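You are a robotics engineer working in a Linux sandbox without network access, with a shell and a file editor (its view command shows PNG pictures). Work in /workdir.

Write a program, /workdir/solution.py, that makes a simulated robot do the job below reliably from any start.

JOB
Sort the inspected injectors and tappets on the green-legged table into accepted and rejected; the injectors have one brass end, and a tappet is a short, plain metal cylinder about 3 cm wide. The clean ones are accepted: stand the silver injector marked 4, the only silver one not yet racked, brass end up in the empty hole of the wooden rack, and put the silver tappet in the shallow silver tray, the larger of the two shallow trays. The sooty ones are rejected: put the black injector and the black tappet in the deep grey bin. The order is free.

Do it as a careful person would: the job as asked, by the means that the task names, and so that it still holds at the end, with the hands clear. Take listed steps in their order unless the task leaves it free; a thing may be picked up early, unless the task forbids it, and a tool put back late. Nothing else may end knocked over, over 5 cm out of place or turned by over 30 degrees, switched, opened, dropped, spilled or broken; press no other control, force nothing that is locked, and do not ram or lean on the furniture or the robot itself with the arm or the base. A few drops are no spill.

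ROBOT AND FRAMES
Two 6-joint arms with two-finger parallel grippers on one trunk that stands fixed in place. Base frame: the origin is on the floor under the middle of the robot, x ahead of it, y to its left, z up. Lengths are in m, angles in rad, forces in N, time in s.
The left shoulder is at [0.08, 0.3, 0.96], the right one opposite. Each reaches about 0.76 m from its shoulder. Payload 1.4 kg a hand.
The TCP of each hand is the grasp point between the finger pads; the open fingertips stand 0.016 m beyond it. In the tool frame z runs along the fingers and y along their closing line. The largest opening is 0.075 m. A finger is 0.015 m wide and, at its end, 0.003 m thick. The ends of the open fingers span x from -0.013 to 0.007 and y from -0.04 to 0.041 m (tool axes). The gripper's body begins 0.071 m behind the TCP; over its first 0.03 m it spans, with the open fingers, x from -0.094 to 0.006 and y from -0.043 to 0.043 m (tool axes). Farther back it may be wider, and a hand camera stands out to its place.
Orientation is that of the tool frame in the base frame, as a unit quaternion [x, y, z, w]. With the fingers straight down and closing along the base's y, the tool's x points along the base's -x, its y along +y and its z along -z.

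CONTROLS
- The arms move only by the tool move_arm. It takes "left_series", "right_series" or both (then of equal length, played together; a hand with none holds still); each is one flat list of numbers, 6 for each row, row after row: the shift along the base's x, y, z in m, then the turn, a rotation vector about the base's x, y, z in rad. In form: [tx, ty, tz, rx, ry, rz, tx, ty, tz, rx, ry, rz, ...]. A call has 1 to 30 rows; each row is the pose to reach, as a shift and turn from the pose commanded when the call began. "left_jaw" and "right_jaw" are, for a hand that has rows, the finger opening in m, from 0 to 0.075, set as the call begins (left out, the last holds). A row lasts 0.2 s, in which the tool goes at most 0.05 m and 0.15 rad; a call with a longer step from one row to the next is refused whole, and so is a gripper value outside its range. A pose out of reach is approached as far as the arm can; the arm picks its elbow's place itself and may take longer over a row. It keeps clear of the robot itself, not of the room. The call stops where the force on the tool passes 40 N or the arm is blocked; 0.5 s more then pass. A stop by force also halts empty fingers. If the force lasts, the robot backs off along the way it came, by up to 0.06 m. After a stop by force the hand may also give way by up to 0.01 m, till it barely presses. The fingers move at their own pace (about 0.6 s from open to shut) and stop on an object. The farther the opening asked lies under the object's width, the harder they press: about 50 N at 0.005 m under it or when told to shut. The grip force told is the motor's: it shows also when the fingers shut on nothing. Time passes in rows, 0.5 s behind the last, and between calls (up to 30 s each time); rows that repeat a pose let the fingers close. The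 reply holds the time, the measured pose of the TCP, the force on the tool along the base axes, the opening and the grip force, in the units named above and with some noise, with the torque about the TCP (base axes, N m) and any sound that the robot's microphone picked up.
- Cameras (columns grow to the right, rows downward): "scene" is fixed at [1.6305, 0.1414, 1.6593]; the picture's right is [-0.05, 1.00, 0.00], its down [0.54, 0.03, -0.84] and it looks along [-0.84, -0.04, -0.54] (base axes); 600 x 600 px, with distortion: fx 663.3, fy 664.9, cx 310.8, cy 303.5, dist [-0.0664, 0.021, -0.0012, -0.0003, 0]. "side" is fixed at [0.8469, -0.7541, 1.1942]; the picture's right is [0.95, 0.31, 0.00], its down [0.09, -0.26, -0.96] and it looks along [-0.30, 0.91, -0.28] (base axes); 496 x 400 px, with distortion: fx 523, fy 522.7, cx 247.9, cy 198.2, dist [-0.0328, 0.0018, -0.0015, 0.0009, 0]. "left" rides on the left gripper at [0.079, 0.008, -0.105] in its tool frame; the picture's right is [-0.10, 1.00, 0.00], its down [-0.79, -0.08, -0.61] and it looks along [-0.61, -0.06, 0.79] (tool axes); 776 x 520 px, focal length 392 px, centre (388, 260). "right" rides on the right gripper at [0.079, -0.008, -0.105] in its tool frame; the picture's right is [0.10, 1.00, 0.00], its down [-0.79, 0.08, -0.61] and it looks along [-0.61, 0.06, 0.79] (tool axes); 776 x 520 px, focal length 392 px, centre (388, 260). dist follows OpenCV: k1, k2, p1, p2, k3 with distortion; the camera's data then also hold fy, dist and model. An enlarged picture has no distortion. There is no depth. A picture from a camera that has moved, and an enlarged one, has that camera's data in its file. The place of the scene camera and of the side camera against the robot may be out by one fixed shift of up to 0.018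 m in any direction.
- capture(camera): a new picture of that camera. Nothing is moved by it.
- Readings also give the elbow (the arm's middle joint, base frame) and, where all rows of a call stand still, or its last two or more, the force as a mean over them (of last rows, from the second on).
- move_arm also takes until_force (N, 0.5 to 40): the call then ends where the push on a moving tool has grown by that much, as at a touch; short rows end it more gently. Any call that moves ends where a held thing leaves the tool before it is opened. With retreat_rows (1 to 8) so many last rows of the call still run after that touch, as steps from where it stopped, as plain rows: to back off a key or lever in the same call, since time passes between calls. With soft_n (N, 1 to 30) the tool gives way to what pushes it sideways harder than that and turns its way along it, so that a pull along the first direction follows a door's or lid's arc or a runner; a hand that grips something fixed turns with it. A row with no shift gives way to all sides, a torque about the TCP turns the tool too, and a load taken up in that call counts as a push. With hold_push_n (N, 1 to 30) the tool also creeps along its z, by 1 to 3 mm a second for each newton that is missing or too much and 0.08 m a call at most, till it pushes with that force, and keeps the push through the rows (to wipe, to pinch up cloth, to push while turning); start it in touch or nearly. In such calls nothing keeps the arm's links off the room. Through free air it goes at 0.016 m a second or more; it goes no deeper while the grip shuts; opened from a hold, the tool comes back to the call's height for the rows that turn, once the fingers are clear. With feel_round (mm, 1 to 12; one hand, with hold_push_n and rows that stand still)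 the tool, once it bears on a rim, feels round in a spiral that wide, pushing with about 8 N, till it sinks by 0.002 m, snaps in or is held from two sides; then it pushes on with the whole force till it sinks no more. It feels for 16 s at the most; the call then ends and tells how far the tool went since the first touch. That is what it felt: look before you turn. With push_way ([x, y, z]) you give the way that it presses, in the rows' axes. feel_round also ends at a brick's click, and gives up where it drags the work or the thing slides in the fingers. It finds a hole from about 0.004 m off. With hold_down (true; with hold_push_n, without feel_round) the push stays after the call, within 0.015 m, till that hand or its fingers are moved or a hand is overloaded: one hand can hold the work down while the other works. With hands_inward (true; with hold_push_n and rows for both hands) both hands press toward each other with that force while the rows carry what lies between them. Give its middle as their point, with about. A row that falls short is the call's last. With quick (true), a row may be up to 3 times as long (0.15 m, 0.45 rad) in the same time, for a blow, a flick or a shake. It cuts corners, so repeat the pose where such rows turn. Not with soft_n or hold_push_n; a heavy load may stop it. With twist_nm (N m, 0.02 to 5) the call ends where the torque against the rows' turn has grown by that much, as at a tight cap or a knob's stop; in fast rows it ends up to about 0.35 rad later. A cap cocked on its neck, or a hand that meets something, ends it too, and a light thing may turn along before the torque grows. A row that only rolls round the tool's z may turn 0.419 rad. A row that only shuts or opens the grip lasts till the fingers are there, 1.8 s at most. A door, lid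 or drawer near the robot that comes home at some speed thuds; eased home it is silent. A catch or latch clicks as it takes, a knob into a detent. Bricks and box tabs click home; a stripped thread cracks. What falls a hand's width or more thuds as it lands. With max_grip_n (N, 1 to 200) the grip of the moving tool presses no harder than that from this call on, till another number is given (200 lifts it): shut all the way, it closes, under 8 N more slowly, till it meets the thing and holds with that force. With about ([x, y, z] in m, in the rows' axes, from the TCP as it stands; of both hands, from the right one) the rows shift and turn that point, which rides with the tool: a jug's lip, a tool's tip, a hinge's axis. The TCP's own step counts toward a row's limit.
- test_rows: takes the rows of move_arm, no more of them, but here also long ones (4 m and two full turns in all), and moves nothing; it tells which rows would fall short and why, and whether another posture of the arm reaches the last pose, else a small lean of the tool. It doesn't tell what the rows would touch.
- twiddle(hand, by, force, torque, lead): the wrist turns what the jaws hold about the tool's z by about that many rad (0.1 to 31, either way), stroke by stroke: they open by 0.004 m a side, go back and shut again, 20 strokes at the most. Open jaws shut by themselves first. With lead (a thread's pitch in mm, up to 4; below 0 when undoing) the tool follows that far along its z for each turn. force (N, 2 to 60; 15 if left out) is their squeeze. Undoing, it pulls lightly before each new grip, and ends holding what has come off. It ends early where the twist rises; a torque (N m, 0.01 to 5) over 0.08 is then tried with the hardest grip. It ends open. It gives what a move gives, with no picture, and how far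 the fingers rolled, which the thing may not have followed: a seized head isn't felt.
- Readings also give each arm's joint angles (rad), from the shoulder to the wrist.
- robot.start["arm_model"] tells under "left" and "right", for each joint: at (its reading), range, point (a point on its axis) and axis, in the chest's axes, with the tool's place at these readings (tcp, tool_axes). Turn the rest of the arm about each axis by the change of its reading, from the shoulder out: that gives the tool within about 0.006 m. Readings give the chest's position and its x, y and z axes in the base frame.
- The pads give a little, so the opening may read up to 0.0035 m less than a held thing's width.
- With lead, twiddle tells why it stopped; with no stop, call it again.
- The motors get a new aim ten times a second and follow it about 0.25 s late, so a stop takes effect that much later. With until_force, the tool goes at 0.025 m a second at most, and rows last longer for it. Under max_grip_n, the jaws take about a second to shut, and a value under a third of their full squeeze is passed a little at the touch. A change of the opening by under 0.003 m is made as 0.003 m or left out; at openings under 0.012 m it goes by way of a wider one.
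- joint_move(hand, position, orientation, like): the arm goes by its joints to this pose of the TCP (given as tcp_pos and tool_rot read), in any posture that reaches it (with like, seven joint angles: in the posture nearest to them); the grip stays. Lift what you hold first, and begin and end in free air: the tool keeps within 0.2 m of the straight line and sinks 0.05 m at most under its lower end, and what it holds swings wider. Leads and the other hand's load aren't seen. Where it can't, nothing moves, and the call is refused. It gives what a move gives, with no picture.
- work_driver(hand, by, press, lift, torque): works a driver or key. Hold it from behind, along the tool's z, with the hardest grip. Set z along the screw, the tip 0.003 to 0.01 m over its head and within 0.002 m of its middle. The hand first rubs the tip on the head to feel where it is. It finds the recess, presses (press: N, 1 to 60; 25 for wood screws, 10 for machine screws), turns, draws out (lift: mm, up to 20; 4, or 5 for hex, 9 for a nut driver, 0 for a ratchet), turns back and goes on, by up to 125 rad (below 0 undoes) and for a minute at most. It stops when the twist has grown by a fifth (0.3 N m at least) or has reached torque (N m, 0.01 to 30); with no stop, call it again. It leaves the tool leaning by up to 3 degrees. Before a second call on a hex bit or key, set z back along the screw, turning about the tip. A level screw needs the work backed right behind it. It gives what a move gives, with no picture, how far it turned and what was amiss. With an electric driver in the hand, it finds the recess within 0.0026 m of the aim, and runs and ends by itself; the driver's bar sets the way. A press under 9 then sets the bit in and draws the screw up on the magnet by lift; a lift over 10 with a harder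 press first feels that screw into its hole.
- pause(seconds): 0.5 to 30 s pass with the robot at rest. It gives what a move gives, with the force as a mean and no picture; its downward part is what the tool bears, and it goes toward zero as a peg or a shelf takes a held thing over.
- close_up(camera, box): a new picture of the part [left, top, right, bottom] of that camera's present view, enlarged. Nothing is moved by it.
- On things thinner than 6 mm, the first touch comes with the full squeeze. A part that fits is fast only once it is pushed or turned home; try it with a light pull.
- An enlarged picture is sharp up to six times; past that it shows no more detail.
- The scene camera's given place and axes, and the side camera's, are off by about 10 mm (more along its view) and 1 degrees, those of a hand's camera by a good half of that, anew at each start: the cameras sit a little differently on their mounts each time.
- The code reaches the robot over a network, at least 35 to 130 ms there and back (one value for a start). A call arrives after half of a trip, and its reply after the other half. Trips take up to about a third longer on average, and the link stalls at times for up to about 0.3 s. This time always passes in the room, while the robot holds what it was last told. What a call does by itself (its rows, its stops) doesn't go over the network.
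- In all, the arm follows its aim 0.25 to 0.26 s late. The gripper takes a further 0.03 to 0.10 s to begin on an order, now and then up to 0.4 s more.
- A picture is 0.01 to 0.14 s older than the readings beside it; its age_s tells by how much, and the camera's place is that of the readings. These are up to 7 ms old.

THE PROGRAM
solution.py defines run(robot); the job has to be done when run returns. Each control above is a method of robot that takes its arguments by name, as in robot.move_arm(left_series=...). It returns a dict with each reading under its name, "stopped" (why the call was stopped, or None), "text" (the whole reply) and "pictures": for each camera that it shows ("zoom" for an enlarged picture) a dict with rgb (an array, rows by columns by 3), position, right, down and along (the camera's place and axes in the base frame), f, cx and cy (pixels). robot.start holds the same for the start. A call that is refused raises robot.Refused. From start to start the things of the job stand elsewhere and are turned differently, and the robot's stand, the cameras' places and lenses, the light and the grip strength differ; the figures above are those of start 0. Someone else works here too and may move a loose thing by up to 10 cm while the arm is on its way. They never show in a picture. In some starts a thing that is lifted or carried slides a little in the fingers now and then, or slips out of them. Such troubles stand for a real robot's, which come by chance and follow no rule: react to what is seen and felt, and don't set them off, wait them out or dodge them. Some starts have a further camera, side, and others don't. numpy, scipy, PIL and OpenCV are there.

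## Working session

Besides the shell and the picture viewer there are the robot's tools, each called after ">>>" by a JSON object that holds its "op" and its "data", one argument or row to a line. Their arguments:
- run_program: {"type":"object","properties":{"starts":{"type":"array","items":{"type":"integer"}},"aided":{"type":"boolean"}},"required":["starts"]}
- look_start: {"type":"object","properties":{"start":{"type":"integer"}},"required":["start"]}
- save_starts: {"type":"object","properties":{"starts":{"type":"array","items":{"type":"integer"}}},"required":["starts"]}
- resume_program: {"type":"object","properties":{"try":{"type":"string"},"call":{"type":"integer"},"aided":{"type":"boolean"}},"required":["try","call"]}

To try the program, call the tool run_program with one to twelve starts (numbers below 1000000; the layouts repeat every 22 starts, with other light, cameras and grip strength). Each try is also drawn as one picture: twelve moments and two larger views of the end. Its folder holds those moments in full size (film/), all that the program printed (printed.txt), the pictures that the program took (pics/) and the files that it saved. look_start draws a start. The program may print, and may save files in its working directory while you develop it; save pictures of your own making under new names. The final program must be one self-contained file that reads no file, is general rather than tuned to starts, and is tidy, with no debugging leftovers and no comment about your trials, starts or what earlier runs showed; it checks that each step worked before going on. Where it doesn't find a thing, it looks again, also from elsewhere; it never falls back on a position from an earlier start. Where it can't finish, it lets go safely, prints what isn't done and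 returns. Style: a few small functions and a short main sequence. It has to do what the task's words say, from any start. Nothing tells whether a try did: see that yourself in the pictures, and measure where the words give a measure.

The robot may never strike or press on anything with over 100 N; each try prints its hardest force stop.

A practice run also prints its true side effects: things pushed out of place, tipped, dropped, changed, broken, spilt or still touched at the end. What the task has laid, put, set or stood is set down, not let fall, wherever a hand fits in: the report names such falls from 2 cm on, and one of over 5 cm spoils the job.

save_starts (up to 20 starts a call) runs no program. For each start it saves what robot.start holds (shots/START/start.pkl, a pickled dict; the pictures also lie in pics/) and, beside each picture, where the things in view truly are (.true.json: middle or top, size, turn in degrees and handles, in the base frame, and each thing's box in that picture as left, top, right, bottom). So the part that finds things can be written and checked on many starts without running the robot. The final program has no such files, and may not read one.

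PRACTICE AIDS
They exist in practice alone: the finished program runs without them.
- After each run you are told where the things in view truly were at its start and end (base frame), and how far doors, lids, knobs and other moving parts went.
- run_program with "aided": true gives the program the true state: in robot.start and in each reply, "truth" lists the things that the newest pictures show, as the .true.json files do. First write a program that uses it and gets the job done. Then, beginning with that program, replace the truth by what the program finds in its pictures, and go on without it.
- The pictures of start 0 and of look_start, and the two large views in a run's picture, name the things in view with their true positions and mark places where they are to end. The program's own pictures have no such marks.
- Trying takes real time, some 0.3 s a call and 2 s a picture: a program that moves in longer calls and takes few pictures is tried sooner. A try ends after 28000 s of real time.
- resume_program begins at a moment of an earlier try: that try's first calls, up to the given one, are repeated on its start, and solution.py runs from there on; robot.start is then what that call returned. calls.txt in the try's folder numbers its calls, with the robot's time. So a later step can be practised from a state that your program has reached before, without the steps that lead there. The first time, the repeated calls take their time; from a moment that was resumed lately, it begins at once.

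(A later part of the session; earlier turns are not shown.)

```bash
cd /workdir; cat src/c_search.py src/d_hand.py
```

```text
# ---------------------------------------------------------------- finding a thing in a picture

YAWS = spun(2, np.arange(0, 360, 7.5))
STANDING_INJECTOR = raised(spun(2, [0, 20, 40]), 0.069)
LYING_INJECTOR = raised(YAWS @ spun(1, 85.2), 0.0141)
TAPPET_RESTS = [raised(YAWS[:1], 0.0125), raised(YAWS[:24:2] @ spun(1, 90), 0.0154)]
RESTS = {  # how a thing is to be expected, and how else it can come to rest
    "rack": [YAWS], "bin": [YAWS[:24]], "tray": [YAWS[:24]],
    "silver injector": [STANDING_INJECTOR, LYING_INJECTOR], "black injector": [LYING_INJECTOR, STANDING_INJECTOR],
    "black tappet": TAPPET_RESTS, "silver tappet": TAPPET_RESTS,
}
WORK_AREA = grid(np.arange(0.48, 0.8, 0.07), np.arange(-0.56, 0.57, 0.07), [TABLE_Z])


def table_tone(view, known, near=(0, 0, 0), count=None):
    """The tone of the bare table in the picture: of all of it, or of so many spots nearest to a point."""
    spots = grid(np.arange(0.54, 0.8, 0.01), np.arange(-0.5, 0.5, 0.01), [TABLE_Z])
    spots = spots[view.shows(spots, known)]
    spots = spots[np.argsort(np.linalg.norm(spots - near, axis=1))[:count]]
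    return np.median(view.tones[view.cells(spots)] if len(spots) > 20 else view.tones[0], 0)


def evidence(view, known):
    """Maps of how much each pixel is like each colour, and of the edges that no known body explains."""
    light, warmth, _ = np.moveaxis(view.tones - table_tone(view, known), 2, 0)
    warm, cool = soft((warmth - 0.3) / 0.15), soft((-warmth - 0.12) / 0.12)
    dark = soft((-light - 0.4) / 0.2) * (1 - warm)
    dull = np.maximum(cool, soft((-light - 0.25) / 0.2) * (1 - warm))
    colours = {"warm": warm, "dark": dark, "grey": dull, "steel": dull}
    for solids, frame in view.near:
        for solid in solids:
            hull = cv2.convexHull(view.project(apply(frame, solid.corners)).astype(np.int32))
            for likeness in colours.values():
                cv2.fillConvexPoly(likeness, hull, 0.3)
    points, normals, _ = view.outline(known + view.near, spacing=1)
    taken = np.zeros(view.edges.shape, np.uint8)
    for offset in (-1, 0, 1):
        taken[((directions(normals) + offset) % 8, *view.cells(points))] = 1
    return colours, view.edges * [1 - cv2.dilate(t, np.ones((5, 5))) for t in taken]


def colour_scores(view, colours, solids, frames):
    probes = [(s.colour, (s.centre + corner) / 2) for s in solids for corner in s.corners[::len(s.corners) // 8]]
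    probes = probes[::len(probes) // 24 + 1]
    rows, columns = view.cells(apply(frames, np.array([point for _, point in probes])))
    return np.mean([colours[colour][rows[..., k], columns[..., k]] for k, (colour, _) in enumerate(probes)], 0)


def shine(view, known, solids, frame):
    """Above 0 for a clean part, below for a sooty one. Faces that look up mirror the ceiling and tell the most."""
    metal = [s for s in solids if s.colour != "warm"]
    points = apply(frame, np.concatenate([s.middles for s in metal]))
    areas = np.concatenate([s.areas for s in metal]) @ frame[:3, :3].T
    upward, shown = unit(areas)[:, 2], np.maximum(dot(areas, unit(view.frame[:3, 3] - points))[:, 0], 0)
    weights = shown * (0.2 + np.maximum(upward, 0)) * view.shows(points, [*known, (solids, frame)])
    light = view.tones[view.cells(points)][:, 0] - table_tone(view, known, frame[:3, 3], 150)[0]
    return np.average(light - 0.7 * upward, weights=weights + 1e-12) + 0.86


def proposals(view, solids, rests, spots, colours, edges):
    """The poses round the spots at which the shape's colours and edges best meet the picture."""
    large = np.ptp(solids[0].corners) > 0.1
    steps = np.arange(-0.035, 0.035, 0.005 if large else 0.0025)
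    shifts, edges, found = grid(steps, steps, [0]), blurred(edges, 3 if large else 1.6), []
    pixels, distance = view.project(spots), np.linalg.norm(spots - view.frame[:3, 3], axis=1)
    plain = distance < min(0.9 if large else 0.62, (view.frame[2, 3] - TABLE_Z) / 0.28)
    for spot, rest in itertools.product(spots[plain & ((pixels > -150) & (pixels < view.size + 150)).all(1)], rests):
        frame = pose(spot) @ rest
        colour = colour_scores(view, colours, solids, pose(frame[:3, 3] + shifts, frame[:3, :3]))
        likely = colour > 0.55
        points, normals, _ = view.outline([(solids, frame)], spacing=9 if large else 4) if likely.any() else ([], 0, 0)
        if len(points) > 8:
            score = colour[likely] * edges[(directions(normals), *view.cells(points + shifts[likely, None]))].mean(1)
            found.append((score.max(), pose(shifts[likely][score.argmax()]) @ frame))
    return [frame for _, frame in sorted(found, key=lambda f: -f[0])[:6]]


# ---------------------------------------------------------------- a hand

STRAIGHT_ELBOW = 0.235  # the elbow joint's reading with the arm stretched


class Setback(Exception):
    """A step did not work out."""


def tool_turn(heading, pitch, roll=0):
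    """The tool's orientation, from degrees: pitch 0 points the fingers down, 90 along the heading."""
    return spun(2, heading) @ spun(1, -np.asarray(pitch)) @ spun(1, 180) @ spun(2, roll)


class Hand:
    """One arm. Its poses are true ones, as its camera shows them. The motors' readings differ from them,
    mainly by an offset in each joint; the belief holds these six offsets as a pose of their own."""

    def __init__(self, world, side):
        self.world, self.robot, self.side = world, world.robot, side
        self.sign = 1 if side == "left" else -1
        self.base, self.joints, self.trail = np.array([0.06, 0.3 * self.sign, 0.96]), side + " joints", np.zeros(6)
        self.held = self.hold = None
        self.reading, self.opening, self.elbow = self.parse(self.robot.start)
        self.mount = self.find_mount(self.robot.start["pictures"][side])
        world.belief.put(self.joints, pose(), np.array([0.02, 0.025, 0.03, 0.045, 0.045, 0.045]))
        world.belief.put(side, self.reading, spread(3, 1), [(self.joints, self.jacobian(self.reading))])

    def parse(self, reply):
        reading = pose(reply[self.side + "_tcp_pos"], Rotation.from_quat(reply[self.side + "_tool_rot"]).as_matrix())
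        return reading, reply[self.side + "_gripper_width"], reply[self.side + "_joint angles"][3]

    def find_mount(self, picture):
        """Where the camera really sits on the tool, from how it sees the fingers."""
        axes = Rotation.from_matrix(np.transpose([picture["right"], picture["down"], picture["along"]]))
        belief = Belief({"fingers": fingers(self.opening)})
        belief.put(self.side, np.linalg.inv(self.reading) @ pose(picture["position"], axes.as_matrix()), spread(6, 1))
        belief.put("fingers", pose(), spread(0, 0))
        return belief.fit(View(self.side, picture), ["fingers"])[0].poses[self.side]

    @property
    def frame(self):
        return self.world[self.side]

    def load(self):
        """Dots on the held part, in the tool frame."""
        return apply(self.hold, edge_dots(SHAPES[self.held])) if self.held else np.zeros((0, 3))

    def outward(self, frames):
        return unit((frames[..., :3, 3] - self.base) * [1, 1, 0])

    def posture(self, frames):
        """The six joints' angles at these tool poses, their axes, and a point on each axis."""
        wrist, x, z = frames @ pose((-0.044, 0, -0.166)), frames[..., :3, 0], frames[..., :3, 2]
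        out, wrist = self.outward(wrist), wrist[..., :3, 3]
        across = np.cross(out, UP)
        link = unit(z - dot(z, across) * across)
        shoulder, knuckle, flat = self.base + 0.02 * out, wrist - 0.074 * link, np.cross(link, across)
        rise, tilt = (np.arctan2(v[..., 2:], dot(v, out)) for v in (knuckle - shoulder, link))
        fold = np.arccos(np.minimum(np.linalg.norm(knuckle - shoulder, axis=-1, keepdims=True) / 0.516, 1))
        elbow = shoulder + 0.258 * (np.cos(rise + fold) * out + np.sin(rise + fold) * UP)
        angles = [np.arctan2(out[..., 1:2], out[..., :1]), rise + fold, -2 * fold, tilt - rise + fold + 0.24,
                  np.arcsin(dot(z, across)), np.arctan2(dot(np.cross(flat, x), z), dot(flat, x))]
        return (np.concatenate(angles, -1), np.stack([UP + 0 * z, across, across, across, flat, z], -2),
                np.stack([self.base + 0 * z, shoulder, elbow, knuckle, wrist, wrist], -2))

    def jacobian(self, frames):
        _, axes, points = self.posture(frames)
        return np.concatenate([np.cross(axes, frames[..., None, :3, 3] - points), axes], -1).swapaxes(-1, -2)

    def reach(self, frames):
        """The room that the joints have left at these poses: 1 is ample, below 0 is out of reach."""
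        angles, _, points = self.posture(nudged(frames, -self.error(frames)))
        stretch = (0.507 - np.linalg.norm(points[..., 3, :] - points[..., 1, :], axis=-1)) / 0.025
        return np.minimum(stretch, (([1.48, 1.0, 2.0] - abs(angles[..., 3:])) / [0.2, 0.3, 0.3]).min(-1))

    def error(self, readings):
        """The step from such readings to the true poses."""
        change = self.jacobian(readings) - self.jacobian(self.reading)
        return step_between(self.reading, self.frame) + change @ step_between(pose(), self.world[self.joints])

    def as_read(self, frames):
        readings = frames
        for _ in range(3):
            readings = nudged(frames, -self.error(readings))
        return readings

    def leaned(self, frames, room=0.5):
        """The poses with the fingers leant outward just as far as it takes to leave the joints that room."""
        leans = np.radians(np.arange(0, 50, 1.0))[:, None, None] * np.cross(self.outward(frames), UP)
        options = nudged(frames, np.concatenate([0 * leans, leans], -1))
        return options[np.minimum(self.reach(options), room).argmax(0), np.arange(len(frames))]

    def path(self, start, goal):
        """Rows from one pose to another that start and end gently and keep the wrist from winding up."""
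        neutral = tool_turn(0, 35)
        ends = step_between(neutral, np.array([start, goal]))
        room = np.linspace(*np.clip(self.reach(np.array([start, goal])) - 0.1, -0.15, 0.5), 30)
        steps = step_between(neutral, self.leaned(nudged(neutral, np.linspace(*ends, 30)), room))
        steps[0] = ends[0]
        way = np.r_[0, np.cumsum(np.linalg.norm(np.diff(steps, axis=0) * [1, 1, 1, 0.3, 0.3, 0.3], axis=1) + 1e-9)]
        when = 0.5 - 0.5 * np.cos(np.linspace(0, np.pi, int(way[-1] / 0.015 + 3.7))[1:])
        return nudged(neutral, np.stack([np.interp(when * way[-1], way, s) for s in steps.T], 1))

    def follow(self, reply):
        """Take over the readings of a reply."""
        reading, self.opening, self.elbow = self.parse(reply)
        shift, twist = np.linalg.norm(step_between(self.reading, reading).reshape(2, 3), axis=1)
        drift = spread(0.3 + 10 * shift + 1.2 * twist, 0.1 + 1.5 * shift + 0.4 * twist)
        follows = (self.side, np.eye(6)), (self.joints, self.jacobian(reading) - self.jacobian(self.reading))
        self.world.belief.put(self.side, nudged(reading, self.error(reading)), drift, follows)
        self.reading = reading

    def order(self, control, **arguments):
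        """Work one of the robot's controls and check what came of it."""
        try:
            reply = control(**arguments)
        except self.robot.Refused as refusal:
            raise Setback(f"a move of the {self.side} arm was refused: {refusal}")
        self.follow(reply)
        if self.held and self.opening < 0.012:
            raise Setback(f"the {self.world.lose(self)} slipped out of the fingers")
        if reply["stopped"]:
            self.trail = np.zeros(6)
            raise Setback(f"the {self.side} arm was stopped: {reply['stopped']}")

    def send(self, steps, **options):
        self.order(self.robot.move_arm, **{self.side + "_series": np.ravel(steps).tolist()}, **options)

    def bend_elbow(self):
        """Rows cannot bring back an elbow that has gone beyond straight; a move by the joints can."""
        self.trail, position = np.zeros(6), self.reading[:3, 3] + 0.012 * (UP - 1.5 * self.outward(self.reading))
        self.order(self.robot.joint_move, hand=self.side, position=position.tolist(),
                   orientation=Rotation.from_matrix(self.reading[:3, :3]).as_quat().tolist(),
                   like=list(self.robot.start[self.side + "_joint angles"]))

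    def go(self, goal):
        """Move there. Friction makes each joint trail its command, so where it turns back, the command leaps."""
        if self.elbow < STRAIGHT_ELBOW:
            self.bend_elbow()
        rows = np.r_[[self.reading], self.as_read(self.path(self.frame, goal))]
        play = np.array([3, 25 * np.linalg.norm(goal[:3, 3] - self.base), 7.5, 5, 4.5, 5]) / 1000
        angles, trails = self.posture(rows)[0], [self.trail]
        for change in np.diff(angles, axis=0):
            trails.append(np.clip(trails[-1] + 4 * change, -play, play))
        rows = nudged(rows, (self.jacobian(rows) @ np.array(trails)[..., None])[..., 0])
        for k in range(1, len(rows), 30):
            self.send(step_between(rows[k - 1], rows[k:k + 30]))
        self.trail = np.clip(trails[-1] + 0.4 * (angles[-1] - self.posture(self.reading)[0]), -play, play)

    def settle(self, goal, across, height=0.003, tries=5):
        """Go there, and make up for what the soft joints fall short. Three times that far off is a setback."""
        for attempt in range(tries + 1):
            miss = step_between(self.frame, goal)
            off = max(np.hypot(*miss[:2]) / across, abs(miss[2]) / height, np.linalg.norm(miss[3:]) / (0.02 + 3 * across))
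            if off < 1 or attempt == tries:
                break
            self.go(goal)
        if off > 3.3:
            raise Setback(f"the {self.side} arm does not get to its place")

    def grip(self, opening):
        self.send(np.zeros((5, 6)), **{self.side + "_jaw": float(opening)})
```

```bash
cd /workdir; cat src/e_world.py
```

```text
# ---------------------------------------------------------------- what is where

CONTAINERS = ("rack", "bin", "tray")
TARGETS = {"silver injector": "rack", "black injector": "bin", "black tappet": "bin", "silver tappet": "tray"}
SEAT = pose((0.072, 0, 0.075))  # where an injector stands in the rack's empty hole


class World:
    """Keeps track of the things with the hands' cameras. A thing is missing until seen, and when it has gone;
    a tumbled one may lie in any way; a stowed one has been seen in its container."""

    def __init__(self, robot):
        self.robot, self.belief = robot, Belief(SHAPES)
        self.missing, self.tumbled, self.stowed = set(SHAPES), set(), set()
        self.hands = [Hand(self, "right"), Hand(self, "left")]

    def __getitem__(self, name):
        return self.belief.poses[name]

    def things(self):
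        """What has a place on the table, sure or not."""
        return [n for n in SHAPES if n in self.belief.poses and n not in [hand.held for hand in self.hands]]

    def lose(self, hand):
        """The held part has left the hand and has to be found anew."""
        name, hand.held = hand.held, None
        self.belief.drop(name)
        self.missing.add(name)
        self.tumbled.add(name)
        return name

    def inside(self, container, points):
        local = apply(np.linalg.inv(self[container]), points)
        return (abs(local[:, :2]) < SHAPES[container][0].corners.max(0)[:2]).all(1)

    def in_place(self, name):
        """Whether a part's believed pose is the one in which it is to end."""
        if name not in TARGETS or TARGETS[name] not in self.belief.poses:
            return False
        if TARGETS[name] == "rack":
            miss = self[name][:3, 3] - (self["rack"] @ SEAT)[:3, 3]
            return np.hypot(*miss[:2]) < 0.014 and abs(miss[2]) < 0.008 and self[name][2, 2] > 0.95
        return self.inside(TARGETS[name], self[name][None, :3, 3])[0] and self[name][2, 3] < TABLE_Z + 0.055

    def look(self, hand, doubted=None):
        """Take a picture, correct the belief by it and search it for what is missing or doubted."""
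        picture = self.robot.capture(camera=hand.side)["pictures"][hand.side]
        view = View(hand.side, picture, hand.mount, [(fingers(hand.opening), pose())])
        if hand.held:
            self.check_hold(view, hand)
            view.riders.append((SHAPES[hand.held], hand.hold))
        self.track(view)
        for name in RESTS:
            steady = name == "rack" or len(self.belief.variants(view)) == 1
            due = name in (*CONTAINERS, *self.tumbled) or self.missing.isdisjoint(CONTAINERS)
            if (name in self.missing or name == doubted) and steady and due:
                self.search(view, name)
        self.stowed |= {name for name in self.things() if name not in self.missing and self.in_place(name)}

    def check_hold(self, view, hand):
        """See whether the held part has shifted or slid between the pads; the smallest change that fits counts."""
        others = [(solids, np.linalg.inv(hand.frame) @ frame) for solids, frame in self.belief.bodies(self.things())]
        options = []
        for slack, handicap in ((0.1, 0), (1, 0.06), (5, 0.12)):
            belief = Belief(SHAPES)
            belief.put(hand.side, pose(), spread(0, 0))
            belief.put(hand.held, hand.hold, slack * spread((1.2, 0.3, 1.2), (0.6, 2.5, 0.6)))
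            belief, scores = belief.fit(view, [hand.held], others)
            met, length = scores[hand.held]
            options.append((max(met * (length > 60) - handicap, 0.25), belief.poses[hand.held]))
        hand.hold = max(options, key=lambda option: option[0])[1]

    def track(self, view):
        names = self.things()
        for name in names:
            wander = spread((0.3, 0.3, 0.05), (0.02, 0.02, 0.2 if name in CONTAINERS else 2))
            self.belief.put(name, self[name], wander, [(name, np.eye(6))])
        belief, scores = self.belief.fit(view, names)
        met = {n: share for n, (share, length) in scores.items() if length > (150 if n in CONTAINERS else 45)}
        gone = {n for n in met if met[n] < 0.23}
        seen = {n for n in met if met[n] > (0.25 if self.in_place(n) else 0.36)}
        if gone:
            belief = self.belief.fit(view, [n for n in names if n not in gone])[0]
        self.belief, self.missing = belief, (self.missing | gone) - seen - self.stowed

    def search(self, view, name):
        """Fit the likeliest places of a thing in the picture and take the best, if it is good enough."""
        view.stand(self[view.side])
        others = [n for n in self.things() if n not in self.missing and n != name]
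        known, solids, spots = self.belief.bodies(others), SHAPES[name], WORK_AREA.copy()
        if name in self.tumbled and "bin" in others:
            spots[self.inside("bin", spots), 2] += 0.006
        colours, edges = evidence(view, known)
        rests, taken = np.concatenate(RESTS[name][:1 + (name in self.tumbled)]), self.relief(0.008, others)
        has_double = any(other != name and other.split()[-1] == name.split()[-1] for other in self.missing)
        best, best_score = None, 0.42
        for start in self.belief.variants(view):
            view.stand(start.poses[view.side])
            for frame in proposals(view, solids, rests, spots, colours, edges):
                belief = copy.copy(start)
                belief.put(name, frame, spread((100, 100, 0.3), (0.2, 0.2, 15)))
                belief, scores = belief.fit(view, [name], known, 6 if name in CONTAINERS else 2)
                frame = belief.poses[name]
                score = scores[name][0] * np.sqrt(view.shows(apply(frame, edge_dots(solids)), known).mean())
                score *= soft((colour_scores(view, colours, solids, frame) - 0.35) / 0.1)
                if has_double and shine(view, known, solids, frame) * (1 if "silver" in name else -1) < 0.05:
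                    continue
                in_reach = name in CONTAINERS or frame[0, 3] < self["rack"][0, 3] + 0.075
                if score > best_score and in_reach and taken(frame[:3, 3]) < 0:
                    best, best_score = belief, score
        if best:
            self.belief = best
            self.missing.discard(name)
        return best_score

    def relief(self, margin, names):
        """A function that tells how far points lie under the named things' tops, grown by the margin."""
        def cell(points):
            return np.clip((points[..., :2] - [0.25, -0.7]) / 0.002 + 0.5, 0, 699).astype(np.int32)

        tops = np.zeros((700, 700), np.float32)
        solids = [apply(self[n], s.corners) for n in names for s in SHAPES[n][n in ("bin", "tray"):]]
        for points in sorted(solids, key=lambda p: p[:, 2].max()):
            cv2.fillConvexPoly(tops, cv2.convexHull(cell(points)), points[:, 2].max() + margin)
        tops = cv2.dilate(tops, cv2.getStructuringElement(cv2.MORPH_ELLIPSE, (int(margin / 0.002) * 2 + 1,) * 2))
        return lambda points: tops.T[tuple(np.moveaxis(cell(points), -1, 0))] - points[..., 2]
```

```bash
cd /workdir; cat src/f_plan.py src/g_job.py
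```

```text
# ---------------------------------------------------------------- planning

LOOSE = 0.04  # the opening that lets a part go
DETOUR = 10  # the cost of laying a part down for another grip
TOO_DEAR = 70
TABLE_BEFORE_RACK = 0.165  # so far before the rack a part still lies well on the table


def wide(name, part):
    """The opening that passes over a part; a standing injector, which topples easily, gets the most room."""
    return 0.054 if "tappet" in name else 0.062 if part[2, 2] > 0.7 else 0.048


def lowest(frames, dots):
    return apply(frames, dots)[..., 2].min(-1)


def crowding(world, opening, ignore=None, margins=((0.004, 12), (0.009, 2), (0.016, 0.7))):
    """A function that rates tool poses by how near the hand and its load come to anything."""
    hand = hand_dots(opening)
    high = hand[:, 2] < -0.025
    reliefs = [world.relief(margin, [n for n in world.things() if n != ignore]) for margin, _ in margins]

    def rate(frames, load=hand[:0]):
        points = apply(frames, np.r_[hand, load])
        sag = TABLE_Z - points[:, :len(hand), 2][:, high].min(1)
        return sum(weight * np.sqrt(np.maximum(np.maximum(relief(points).max(1), sag + margin), 0) / 0.004)
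                   for relief, (margin, weight) in zip(reliefs, margins))
    return rate


def strain(hand, frames):
    room = hand.reach(frames)
    return 4 * np.maximum(0.7 - room, 0) ** 2 + 60 * np.maximum(-room, 0)


def optimise(rate, low, high, count=1500):
    """The cost and pose of the cheapest of many random trials, narrowed down round by round."""
    random, low, high = np.random.default_rng(0), np.array(low), np.array(high)
    trials = random.uniform(low, high, (count, len(low)))
    for scale in (0.1, 0.06, 0.035, 0.02, 0.01, 0):
        frames, cost = rate(*trials.T)
        best = trials[np.argsort(cost)[:15]]
        trials = np.r_[best, random.choice(best, 300) + scale * (high - low) * random.normal(size=(300, len(low)))]
        trials = trials.clip(low, high)
    return cost.min(), frames[cost.argmin()]


def askew(name, parts, target):
    """The cost of letting a part go in these orientations: how far it would tip."""
    tilt = np.arctan2(np.hypot(parts[:, 0, 2], parts[:, 1, 2]), parts[:, 2, 2])
    if target == "rack":
        return (tilt / 0.035) ** 2
    if "injector" in name:
        return ((tilt - 1.5) / 0.3) ** 2
    return (np.min([tilt, np.pi - tilt, abs(tilt - np.pi / 2) + 0.25], 0) / 0.2) ** 2


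def plan_place(world, hand, name, hold=None):
    """The cost and tool pose of the best way to put a part away; without a hold, for the best hold."""
    container, crowded = world[TARGETS[name]], crowding(world, LOOSE, name)
    solids, size = SHAPES[name], SHAPES[TARGETS[name]][0].corners.max(0)
    outward = np.degrees(np.arctan2(*hand.outward(container)[1::-1]))

    def in_rack(heading, pitch, roll):
        turns = tool_turn(outward + heading, pitch, roll)
        parts = turns @ (spun(1, pitch - 180) if hold is None else hold)
        middle = apply(parts, np.array([[0, 0, -0.03]]))[:, 0]
        frames = pose((container @ SEAT)[:3, 3] - 0.03 * UP - middle) @ turns
        cost = askew(name, parts, "rack") + crowded(frames) + strain(hand, raised(frames, 0.045))
        return frames, cost + 6 * (turns[:, :3, 1] @ container[:3, 1]) ** 2

    def on_floor(x, y, extra, heading, pitch, roll):
        turns = tool_turn(outward + heading, pitch, roll)
        parts = np.broadcast_to(pose(-0.005 * UP), turns.shape) if hold is None else turns @ hold
        height = extra + np.maximum(-lowest(parts, corners(solids)) if hold is not None else 0.018,
                                    0.001 - lowest(turns, corners(fingers(LOOSE))))
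        frames = pose(apply(container, np.c_[x, y, x * 0 + 1] * size) + height[:, None] * UP) @ turns
        cost = ((height + parts[:, 2, 3] - 0.013) / 0.009) ** 2 + 0.5 * (x ** 2 + y ** 2) + strain(hand, frames)
        if hold is None:
            return frames, cost + crowded(frames, edge_dots([rod(20, -5, 5, "dark", sides=8)])) + (roll / 20) ** 2
        return frames, cost + askew(name, parts, TARGETS[name]) + crowded(frames, apply(hold, edge_dots(solids)[::2]))

    if TARGETS[name] == "rack":
        return optimise(in_rack, (-45, 45, -4), (45, 80, 4))
    return optimise(on_floor, (-0.75, -0.75, 0, -45, 20, -60), (0.75, 0.75, 0.025, 45, 70, 60))


def plan_pick(world, hand, name):
    """The cost and tool pose of the best grip across the part's axis, counting how it can then be put away."""
    part, opening = world[name], wide(name, world[name])
    crowded, ground = crowding(world, opening, name), lowest(part, corners(SHAPES[name]))
    place_cost, place = plan_place(world, hand, name)

    def grips(spin, slant):
        frames = part @ spun(2, spin) @ spun(1, slant)
        closing = frames[:, :3, 1]
        away = unit(UP - closing * closing[:, 2:])
        lift = np.maximum(ground + 0.002 - lowest(frames, corners(fingers(opening))), 0) / np.maximum(away[:, 2], 0.1)
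        frames = pose(away * lift[:, None]) @ frames
        cost = (np.maximum(lift - 0.006, 0) / 0.003) ** 2 + (closing[:, 2] / 0.2) ** 2 + strain(hand, frames)
        cost += np.minimum(askew(name, place @ np.linalg.inv(frames) @ part, TARGETS[name]), DETOUR)
        cost += np.cross(hand.outward(frames), frames[:, :3, 2])[:, 2] ** 2
        return frames, cost + np.max([crowded(backed(frames, d)) for d in (0, 0.025, 0.05)], 0)

    if place_cost > TOO_DEAR:
        return place_cost, None
    cost, frame = optimise(grips, (0, 0), (360, 360))
    return cost + place_cost, frame


def plan_aside(world, hand):
    """A tool pose that lays the held part crosswise on a free spot near the shoulder, where many grips reach it."""
    crowded, load, beset = crowding(world, LOOSE), hand.load(), world.relief(0.04, world.things())

    def spots(x, y, yaw, tilt, spin):
        parts = spun(2, yaw) @ spun(1, tilt) @ spun(2, spin)
        turns = parts @ np.linalg.inv(hand.hold)
        fall = np.maximum(lowest(turns, load) + 0.001 - lowest(turns, corners(fingers(LOOSE))), 0)
        frames = pose(np.c_[x, y, TABLE_Z + fall - lowest(turns, load)]) @ turns
        cost = 4 * askew(hand.held, parts, "table") + (fall / 0.005) ** 2 + strain(hand, frames) + crowded(frames, load)
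        cost += 5 * (beset(apply(frames, load)).max(1) > 0) + 60 * np.hypot(x - hand.base[0], y - hand.base[1])
        return frames, cost + (dot(parts[:, :3, 2], hand.outward(frames))[:, 0] / 0.3) ** 2

    x, y = world["rack"][0, 3] - TABLE_BEFORE_RACK, hand.base[1]
    return optimise(spots, (x, y - 0.15, 0, 0, 0), (x + 0.08, y + 0.15, 360, 180, 360), 6000)[1]


def plan_look(world, hand, name):
    """A tool pose other than the present one, with room around it, that gives a free view of the thing."""
    crowded = crowding(world, hand.opening, margins=((0.025, 20),))
    middle = apply(world[name], corners(SHAPES[name])).mean(0) + 0.008 * UP
    outward = np.degrees(np.arctan2(*hand.outward(world[name])[1::-1]))
    relief = world.relief(0.008, [n for n in world.things() if n != name])

    def lookouts(heading, pitch, roll, across, distance):
        turns = tool_turn(outward + heading, pitch, roll)
        sight = ((turns @ hand.mount)[:, :3, :3] @ unit(np.c_[across, 0 * across - 0.33, 0 * across + 1])[..., None])[..., 0]
        frames = pose(middle - distance[:, None] * sight - (turns @ hand.mount)[:, :3, 3]) @ turns
        hidden = relief(middle - np.arange(0.015, 0.2, 0.005)[:, None, None] * sight).max(0)
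        cost = 300 * np.maximum(hidden, 0) + 2 * sight[:, 2] + (roll / 90) ** 2 + across ** 2 + 5 * distance
        cost += np.maximum(1 - np.linalg.norm(step_between(hand.frame @ hand.mount, frames @ hand.mount)[:, :3], axis=1) / 0.06, 0)
        return frames, cost + strain(hand, frames) + crowded(frames, hand.load())

    return optimise(lookouts, (-40, 10, -100, -0.65, 0.2), (40, 70, 100, 0.65, 0.35))[1]


# ---------------------------------------------------------------- steps

LOOKOUTS = [  # x, y to the hand's own side, z, heading toward that side, pitch
    (0.46, 0.16, 1.11, -8, 35), (0.40, 0.21, 1.09, 0, 23), (0.46, 0.36, 1.09, 5, 32), (0.38, 0.11, 1.06, -10, 15)]
ABOVE_ALL = 1.03


def lookout(hand, k=0):
    x, y, z, heading, pitch = LOOKOUTS[k]
    return pose((x, hand.sign * y, z)) @ tool_turn(hand.sign * heading, pitch)


def travel(world, hand, goal, least_height=TABLE_Z):
    """Go to the goal, or as near above it as there is ample room, passing over whatever is in the way."""
    crowded, load = crowding(world, hand.opening, margins=((0.022, 1),)), hand.load()

    def free(frames):
        return crowded(frames, load).max() == 0 and lowest(frames, np.r_[load, [0.016 * UP]]).min() > TABLE_Z + 0.02

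    def lifted(frame, height=0):
        frames = hand.leaned(raised(frame, max(height - frame[2, 3], 0) + np.arange(0, 0.2, 0.01)))
        return next((f for f in frames if free(f[None])), frames[-1])

    for height in np.arange(least_height, 1.13, 0.015):
        ends = lifted(hand.frame, height), lifted(goal, height)
        if free(hand.path(*ends)):
            break
    for frame in (*ends, lifted(goal)):
        hand.settle(frame, 0.01, 0.008, 3)


def survey(world, names):
    """Look over the table from one place after another until the named things are all found."""
    for k in (*range(len(LOOKOUTS)), 0):
        for hand in world.hands * 2:
            if world.missing.isdisjoint(names):
                return
            travel(world, hand, lookout(hand, k), ABOVE_ALL)
            world.look(hand)
        world.tumbled |= world.missing & set(TARGETS)


def confirm(world, hand, name, earlier, doubted=False):
    """Look whether the named thing is still there, and whether things are where they were when the plan was made."""
    world.look(hand, name if doubted else None)
    moved = [n for n in world.things() if n not in world.stowed and apart(world[n], earlier.get(n, pose())) > 0.02]
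    if name in world.missing or moved:
        raise Setback(f"the {(moved or [name])[0]} is not where it was")


def choose(world, names):
    """The hand, the part to do next and the grip: the first part that is easy, else the easiest."""
    plans = [(TOO_DEAR, None, None, None)]
    for name in names:
        if world.missing.isdisjoint([name, TARGETS[name]]) and plans[0][0] > 8:
            plans += [(*plan_pick(world, hand, name), hand, name) for hand in world.hands]
            plans.sort(key=lambda plan: plan[0])
    _, grip, hand, name = plans[0]
    return hand, name, grip


def pick(world, hand, name, grip):
    """Close in on the part, looking at each stage, then grip and lift it."""
    earlier, opening = world.belief.poses, wide(name, world[name])
    hand.grip(opening)
    travel(world, hand, raised(backed(grip, 0.1), 0.02))
    for distance, across, height in ((0.055, 0.005, 0.005), (0.022, 0.003, 0.004), (0, 0.002, 0.003), (0, 0.002, 0.003)):
        confirm(world, hand, name, earlier, doubted=distance > 0.05)
        hand.settle(backed(carried(grip, earlier[name], world[name]), distance), across, height)
    hand.grip(0)
    if not 0.021 < hand.opening < 0.034:
        world.tumbled.add(name)
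        hand.grip(opening)
        raise Setback(f"the fingers did not close on the {name}")
    hold = np.linalg.inv(hand.frame) @ world[name]
    hand.held = name
    hand.hold = pose(hold[:3, 3] * [1, 0, 1], swing(hold[:3, 2], unit(hold[:3, 2] * [1, 0, 1])) @ hold[:3, :3])
    hand.settle(raised(hand.frame, 0.03), 0.01, 0.012, 2)
    world.look(hand)


def release(world, hand):
    """Let the part go, draw back and see where it has come to rest."""
    part = hand.frame @ hand.hold
    name = world.lose(hand)
    sunk = raised(part, TABLE_Z + 0.003 - lowest(part, corners(SHAPES[name])))
    world.belief.put(name, sunk, spread((10, 10, 3), (6, 6, 12)))
    hand.grip(LOOSE)
    hand.settle(raised(hand.frame, 0.05), 0.01, 0.012, 2)
    for _ in range(3):
        if name in world.missing:
            travel(world, hand, plan_look(world, hand, name))
            world.look(hand)


def lay_aside(world, hand):
    spot = plan_aside(world, hand)
    travel(world, hand, raised(spot, 0.05))
    for height in (0.02, 0):
        world.look(hand)
        hand.settle(raised(spot, height), 0.004, 0.003)
    release(world, hand)


def lower_into_hole(hand, sighted):
    """First the nozzle goes in, which has ample play; then the body, which has little and may sit on the rim."""
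    for height, across in ((0.058, 0.003), (0.033, 0.0015), (0.027, 0.001)):
        hand.settle(sighted(height), across, 0.004)
    seat = sighted(0)
    hand.settle(raised(seat, 0.025), 0.001, 0.004)
    hand.settle(raised(seat, 0.008), 0.003, 0.006, 2)
    if hand.frame[2, 3] - seat[2, 3] > 0.015:
        hand.send(np.zeros((2, 6)), hold_push_n=5, feel_round=5, push_way=[0, 0, -1])
    hand.settle(raised(hand.frame, seat[2, 3] - hand.frame[2, 3]), 0.004, 0.003, 4)


def put(world, hand):
    """Bring the held part to its container, looking at each stage, and set it down.
    One that is held in a way that does not suit is laid aside, to be gripped anew."""
    name, target = hand.held, TARGETS[hand.held]
    survey(world, [target])
    earlier, hold = world.belief.poses, hand.hold
    cost, planned = plan_place(world, hand, name, hold)
    if target in world.missing or cost > min(plan_place(world, hand, name)[0] + 2 * DETOUR, TOO_DEAR):
        return lay_aside(world, hand)

    def sighted(height):
        confirm(world, hand, target, earlier)
        if apart(hand.hold, hold) > 0.006:
            raise Setback(f"the {name} has slid in the fingers")
        goal = world[target] @ np.linalg.inv(earlier[target]) @ planned
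        return raised(carried(goal, goal @ hand.hold, goal @ hold), height)

    travel(world, hand, raised(planned, 0.08))
    if target == "rack":
        lower_into_hole(hand, sighted)
    else:
        hand.settle(sighted(0.04), 0.003, 0.006)
        hand.settle(sighted(0), 0.003, 0.003)
    release(world, hand)


def sort_one(world):
    """Put away the part in hand, or else the next one. Tells whether there is no more that can be done."""
    hand = next((hand for hand in world.hands if hand.held), None)
    if hand is None:
        todo = [name for name in TARGETS if name not in world.stowed]
        survey(world, todo + [TARGETS[name] for name in todo])
        hand, name, grip = choose(world, [name for name in todo if name not in world.stowed])
        if hand is None:
            return True
        for other in world.hands:
            if other is not hand:
                travel(world, other, lookout(other), ABOVE_ALL)
        pick(world, hand, name, grip)
    put(world, hand)
    return False


def stand_back(world):
    """Empty the hands and take them clear of everything."""
    for hand in world.hands:
        if hand.held:
            lay_aside(world, hand)
        travel(world, hand, lookout(hand), ABOVE_ALL)
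    return True


def persist(world, step, times):
    """Repeat a step, in spite of setbacks, until it tells that it is through."""
    for _ in range(times):
        try:
            for hand in world.hands:
                if not hand.held and hand.opening < 0.02:
                    hand.grip(LOOSE)
            if step(world):
                return
        except Setback as setback:
            print(setback)


def run(robot):
    world = World(robot)
    persist(world, sort_one, 24)
    persist(world, stand_back, 4)
    for name, target in TARGETS.items():
        why = "not found" if not world.missing.isdisjoint([name, target]) else "could not be put there"
        print(f"{name}: in the {target}" if name in world.stowed else f"NOT DONE: {name} into the {target} ({why})")
```

```bash
cd /workdir; cat dev/build.sh dev/tail.py dev/show.py dev/at.py dev/rp.py dev/sub.py dev/jam.py; ls runs | tail -30; ls dev
```

```text
#!/bin/bash
# usage: build.sh [final|dev|hook]
cd /workdir; cat src/[a-y]_*.py > solution.py
if [ -f "dev/$1.py" ]; then sed -e "/#HOOK/r dev/$1.py" dev/tail.py >> solution.py; elif [ "$1" != final ]; then cat dev/tail.py >> solution.py; fi
python -c "import ast;ast.parse(open('solution.py').read())"


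# ======== DEV LOGGING ========
import pickle, time, traceback
LOG = []
def _wrap(owner, name, after=None):
    f = owner[name] if isinstance(owner, dict) else getattr(owner, name)
    def g(*a, **k):
        t = time.process_time()
        if after is None: LOG.append(('call', name, [x if isinstance(x, str) else getattr(x, 'side', None) for x in a]))
        r = f(*a, **k)
        if after: after(r, time.process_time() - t, *a, **k)
        return r
    if isinstance(owner, dict): owner[name] = g
    else: setattr(owner, name, g)
class Proxy:
    def __init__(s, robot):
        s.robot, s.start, s.Refused, s.n, s.pics = robot, robot.start, robot.Refused, 0, 0
        LOG.append(('start', {**{k: v for k, v in robot.start.items() if k != 'pictures'}, 'pics': {c: {**{a: b for a, b in p.items() if a != 'rgb'}, 'png': cv2.imencode('.png', p['rgb'])[1]} for c, p in robot.start.get('pictures', {}).items() if c in ('left', 'right')}}))
    def __getattr__(s, name):
        def call(**k):
            r = getattr(s.robot, name)(**k); s.n += 1
            d = {a: b for a, b in r.items() if a != 'pictures'}
            d['pictures'] = {c: {**{a: b for a, b in p.items() if a != 'rgb'}, 'png': cv2.imencode('.png', p['rgb'])[1]} for c, p in r.get('pictures', {}).items()}
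            LOG.append(('robot', s.n, name, k, d))
            return r
        return call
def _looked(r, t, w, hand, *a, **k):
    LOG.append(('look', hand.side, dict(poses=w.belief.poses, cov=w.belief.cov, missing=set(w.missing), stowed=set(w.stowed), v=2, held=hand.held, hold=hand.hold, mount=hand.mount, opening=hand.opening, reading=hand.reading, t=t)))
def _fitted(r, t, b, view, names, *a, **k):
    LOG.append(('fit', view.side, r[1], b.poses[view.side]))
_wrap(World, 'look', _looked); _wrap(Belief, 'fit', _fitted)
for _n in ('plan_pick', 'plan_place'):
    _wrap(globals(), _n, lambda r, t, w, h, name, *a, _n=_n: LOG.append(('plan', _n, h.side, name, r, t)))
_wrap(Hand, 'go', lambda r, t, h, goal, *a: LOG.append(('go', h.side, goal, h.frame)))
for _n in ('pick', 'put', 'survey', 'travel', 'lay_aside'): _wrap(globals(), _n)
_print = print
def print(*a): LOG.append(('print', ' '.join(map(str, a)))); _print(*a)
_run = run
#HOOK
def run(robot):
    try: _run(Proxy(robot))
    except Exception: print(traceback.format_exc()[-900:])
    finally: pickle.dump(LOG, open('log.pkl', 'wb'))
from lib import *
def load(d): return pickle.load(open((glob.glob(f'/workdir/runs/{d}/log.pkl')+glob.glob(f'/workdir/runs/{d}*/log.pkl'))[0] if '/' not in d else d,'rb'))
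AB={'rack':'ra','bin':'bi','tray':'tr','silver injector':'SI','black injector':'BI','silver tappet':'ST','black tappet':'BT','fingers':'f'}
def f3(v,k=1000): return '('+' '.join('%.1f'%x for x in np.array(v)*k)+')'
def i3(v,k=1000): return '('+' '.join('%.0f'%x for x in np.array(v)*k)+')'
def ypr(F):
    z=F[:3,2]; h=np.degrees(np.arctan2(z[1],z[0])); p=np.degrees(np.arccos(-z[2])); R=np.linalg.inv(tool_turn(h,p))@F
    return '%d,%d,%d'%(h,p,np.degrees(np.arctan2(R[1,0],R[0,0])))
def looks(LOG):
    out=[];fits=[]
    for e in LOG:
        if e[0]=='robot' and e[2]=='capture': cap=e; fits=[]
        if e[0]=='fit': fits.append(e)
        if e[0]=='look':
            p=dict(cap[4]['pictures'][e[1]]); p['rgb']=cv2.imdecode(p['png'],1); out.append(dict(n=cap[1],side=e[1],pic=p,fits=fits,truth=cap[4].get('truth'),**e[2]))
    return out
def view_of(l):
    v=View(l['side'],l['pic'],l['mount'],[(fingers(l['opening']),pose())]); v.stand(l['poses'][l['side']]); return v
def overlay(l,scale=1):
    v=view_of(l); tool=l['poses'][l['side']]
    B=[(SHAPES[n],l['poses'][n]) for n in SHAPES if n in l['poses'] and n!=l['held']]
    if l['held']: B.append((SHAPES[l['held']],tool@l['hold']))
    im=draw(v,l['pic']['rgb'],B,scale); near,v.near=v.near,[]; draw(v,None,near,scale,(0,255,0),im)
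    cv2.putText(im,str(l['n']),(5,20),0,.7,(0,255,255),2); return im
def line(n,e,fits):
    l=e[2]; tool=l['poses'][e[1]]; main=[f for f in fits if len(f[2])>1][:1]
    s=' '.join('%s%d/%d'%(AB[k],v[0]*100,v[1]) for f in main for k,v in f[2].items() if v[1]>5)
    d=step_between(main[0][3],tool) if main else np.zeros(6)
    h=' hold%s a%.1f m%s/%d'%(f3(l['hold'][:3,3]),np.degrees(np.arctan2(l['hold'][0,2],l['hold'][2,2])),','.join('%d'%(f[2][l['held']][0]*100) for f in fits[:3]),fits[0][2][l['held']][1]) if l['held'] else ''
    print(n,e[1][0],i3(tool[:3,3]),'d%s %.1f'%(i3(d[:3]),np.degrees(np.linalg.norm(d[3:]))),s+h,'MISS '+','.join(AB[k] for k in l['missing']) if l['missing'] else '')
if __name__=='__main__':
  LOG=load(sys.argv[1]); mode=sys.argv[2] if len(sys.argv)>2 else 's'
  if mode=='p':
    L={l['n']:l for l in looks(LOG)}; ns=[int(x) for x in sys.argv[5:]]
    cv2.imwrite('/workdir/out/m.png',mont([overlay(L[n]) for n in ns],int(sys.argv[3]),int(sys.argv[4]))); sys.exit()
  lo,hi=(int(sys.argv[3]),int(sys.argv[4])) if len(sys.argv)>3 else (0,9999)
  n=0;fits=[];gos=[]
  for e in LOG:
    if e[0]=='robot':
        n=e[1]; r=e[4]
        if e[2]=='capture': fits=[]; cap=r
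        if e[2]=='joint_move' and lo<=n<=hi: print(n,'JOINT_MOVE',r[e[3]['hand']+'_joint angles'],r['stopped'],r['time'])
        if e[2]=='move_arm':
            side='left' if 'left_series' in e[3] else 'right'; last=r
            if lo<=n<=hi and (side+'_jaw' in e[3] or r['stopped']): print(n,'  jaw',e[3].get(side+'_jaw'),'->',r[side+'_gripper_width'],r[side+'_finger_force'],r['stopped'] or '')
            for k in r:
                if lo<=n<=hi and ('reach' in k or 'sound' in k or 'hear' in k): print(n,'  !!',k[:90],str(r[k])[:80])
    if e[0]=='fit': fits.append(e)
    if not lo<=n<=hi: continue
    if e[0]=='call' and e[1] in('pick','put','lay_aside'): print(n,'==',e[1],[x for x in e[2] if x])
    if e[0]=='print': print(n,'PRINT',e[1])
    if e[0]=='plan' and mode!='q' and e[4][1] is not None and e[4][0]<30: print(n,'  ',e[1],e[2][0],AB[e[3]],'%.1f'%e[4][0],i3(e[4][1][:3,3]),ypr(e[4][1]))
    if e[0]=='go' and mode=='v': print(n,'   go',i3(e[2][:3,3]),ypr(e[2]),'err',f3(step_between(e[2],e[3])[:3]),'F',i3(last[e[1]+'_force'],1),'w%.1f'%(last[e[1]+'_gripper_width']*1000))
    if e[0]=='look' and mode!='q': line(n,e,fits)
"world_at(run, n): the world as logged after look n"
from show import *
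def world_at(d,n):
    LOG=load(d); st=dict(LOG[0][1]); st['pictures']={c:{**p,'rgb':cv2.imdecode(p['png'],1)} for c,p in st['pics'].items()}
    class R:
        start=st
        def capture(s,camera): return {'pictures':{camera:s.pic}}
    W=World(R()); L=looks(LOG); l=[x for x in L if x['n']==n][0]; W.robot.pic=l['pic']
    W.belief.poses,W.belief.cov,W.missing,W.stowed=dict(l['poses']),l['cov'].copy(),set(l['missing']),set(l['stowed'])
    for h in W.hands:
        rs=[e[4] for e in LOG if e[0]=='robot' and e[1]<=n and e[2]=='move_arm' and h.side+'_series' in e[3]]
        h.reading,h.opening,_=h.parse(rs[-1])
    h=[h for h in W.hands if h.side==l['side']][0]; h.held,h.hold=l['held'],l['hold']
    return W,h,l
"replay the estimator on a logged run: rp.py RUN lo hi"
from show import *
import lib
def replay(d,lo=0,hi=9999,verbose=True,each=None):
    LOG=load(d); st=dict(LOG[0][1]); s=int(sorted(glob.glob(f'/workdir/runs/{d}*'))[0].split('start')[-1])
    st['pictures']=dict(pickle.load(open(f'/workdir/shots/{s}/start.pkl','rb'))['pictures']) if 'pics' not in st else {c:{**p,'rgb':cv2.imdecode(p['png'],1)} for c,p in st['pics'].items()}
    class R:
        start=st
        def capture(s,camera): return {'pictures':{camera:s.pic}}
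    r=R(); W=World(r); H={h.side:h for h in W.hands}; fits=[]; fit0=Belief.fit; out=[]
    def fit(b,view,names,*a,**k):
        x=fit0(b,view,names,*a,**k); fits.append(('fit',view.side,x[1],b.poses[view.side])); return x
    Belief.fit=fit; name=None
    for e in LOG:
        if e[0]=='call' and e[1]=='pick': name=e[2][2]
        if e[0]!='robot': continue
        if e[1]>hi: break
        if e[2]=='move_arm':
            h=H['left' if 'left_series' in e[3] else 'right']; jaw=e[3].get(h.side+'_jaw')
            if h.held and jaw: F=h.frame@h.hold; W.belief.put(W.lose(h),F,spread(4,8))
            h.follow(e[4])
            if h.held and h.opening<.012: W.lose(h)
            if jaw==0 and .021<h.opening<.034 and name in W.belief.poses:
                hold=np.linalg.inv(h.frame)@W[name]; h.held=name; h.hold=pose(hold[:3,3]*[1,0,1],swing(hold[:3,2],unit(hold[:3,2]*[1,0,1]))@hold[:3,:3])
        if e[2]=='capture':
            h=H[e[3]['camera']]; r.pic=dict(e[4]['pictures'][h.side]); r.pic['rgb']=cv2.imdecode(r.pic['png'],1); fits.clear(); W.look(h)
            l=dict(n=e[1],side=h.side,pic=r.pic,poses=W.belief.poses,missing=set(W.missing),held=h.held,hold=h.hold,mount=h.mount,opening=h.opening); out.append(l)
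            if verbose and e[1]>=lo: line(e[1],('look',h.side,l),fits)
            if each: each(W,h,l)
    Belief.fit=fit0
    return W,out
if __name__=='__main__':
    W,out=replay(sys.argv[1],int(sys.argv[2]),int(sys.argv[3])); print({h.side:i3(step_between(pose(),W[h.joints])) for h in W.hands},W.stowed,{AB[n]:i3(W[n][:3,3])+'%.2f'%W[n][2,2] for n in W.things()})
    if len(sys.argv)>4: L={l['n']:l for l in out}; cv2.imwrite('/workdir/out/m.png',mont([overlay(L[int(n)]) for n in sys.argv[4:]],2,600))
def sub(f,a,b):
    s=open('/workdir/src/'+f).read(); assert s.count(a)==1,(f,a,s.count(a)); open('/workdir/src/'+f,'w').write(s.replace(a,b))
def swap(f,start,end,new):
    s=open('/workdir/src/'+f).read(); i=s.index(start); j=s.index(end,i) if end else len(s); open('/workdir/src/'+f,'w').write(s[:i]+new+s[j:])
_lower = lower_into_hole; _put = put; _done = []
def lower_into_hole(hand, sighted):
    a = abs(hand.robot.start['right_tcp_pos'][0]) * 1e5; bias = pose(0.0035 * np.array([np.cos(a), np.sin(a), 0])); print('TEST bias', (bias[:2, 3] * 1000).round(1))
    _lower(hand, lambda h: bias @ sighted(h))
def put(world, hand):
    if hand.held == 'black injector' and not _done:
        _done.append(1); travel(world, hand, raised(plan_place(world, hand, hand.held, hand.hold)[1], 0.1))
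        for k in range(6):
            hand.send(np.outer([1, 2, 3], np.r_[0.02 * hand.outward(hand.frame), 0.005 * (k % 2) * 0, 0, 0][[0, 1, 2, 3, 4, 5]]))
            if hand.elbow < 0.2: break
            hand.send(np.outer([1, 2], np.r_[-0.006 * hand.outward(hand.frame), 0, 0, 0]))
            if hand.elbow < 0.2: break
        print('TEST elbow', k, hand.elbow)
    _put(world, hand)
009_start10
009_start12
009_start13
009_start14
009_start15
009_start17
009_start19
009_start2
009_start5
009_start7
009_start8
009_start9
010_start17
010_start19
010_start24
010_start25
010_start27
010_start29
010_start30
010_start31
011_start10
011_start11
011_start12
011_start13
011_start14
011_start15
012_start19
012_start2
012_start20
012_start5
a1.py
a2.py
at.py
b0.py
b1.py
b2.py
b3.py
b4.py
b5.py
base.py
build.sh
c1.py
d1.py
drop.py
e1.py
hook.py
j1.py
j2.py
j3.py
j4.py
j5.py
jam.py
k1.py
kin.py
lib.py
mont.py
p1.py
p2.py
r1.py
rp.py
s1.py
s2.py
s3.py
s4.py
s5.py
s6.py
s7.py
shapefit.py
show.py
sub.py
t1.py
t2.py
t3.py
t4.py
tab.py
tab2.py
tail.py
v1.py
v2.py
z1.py
```

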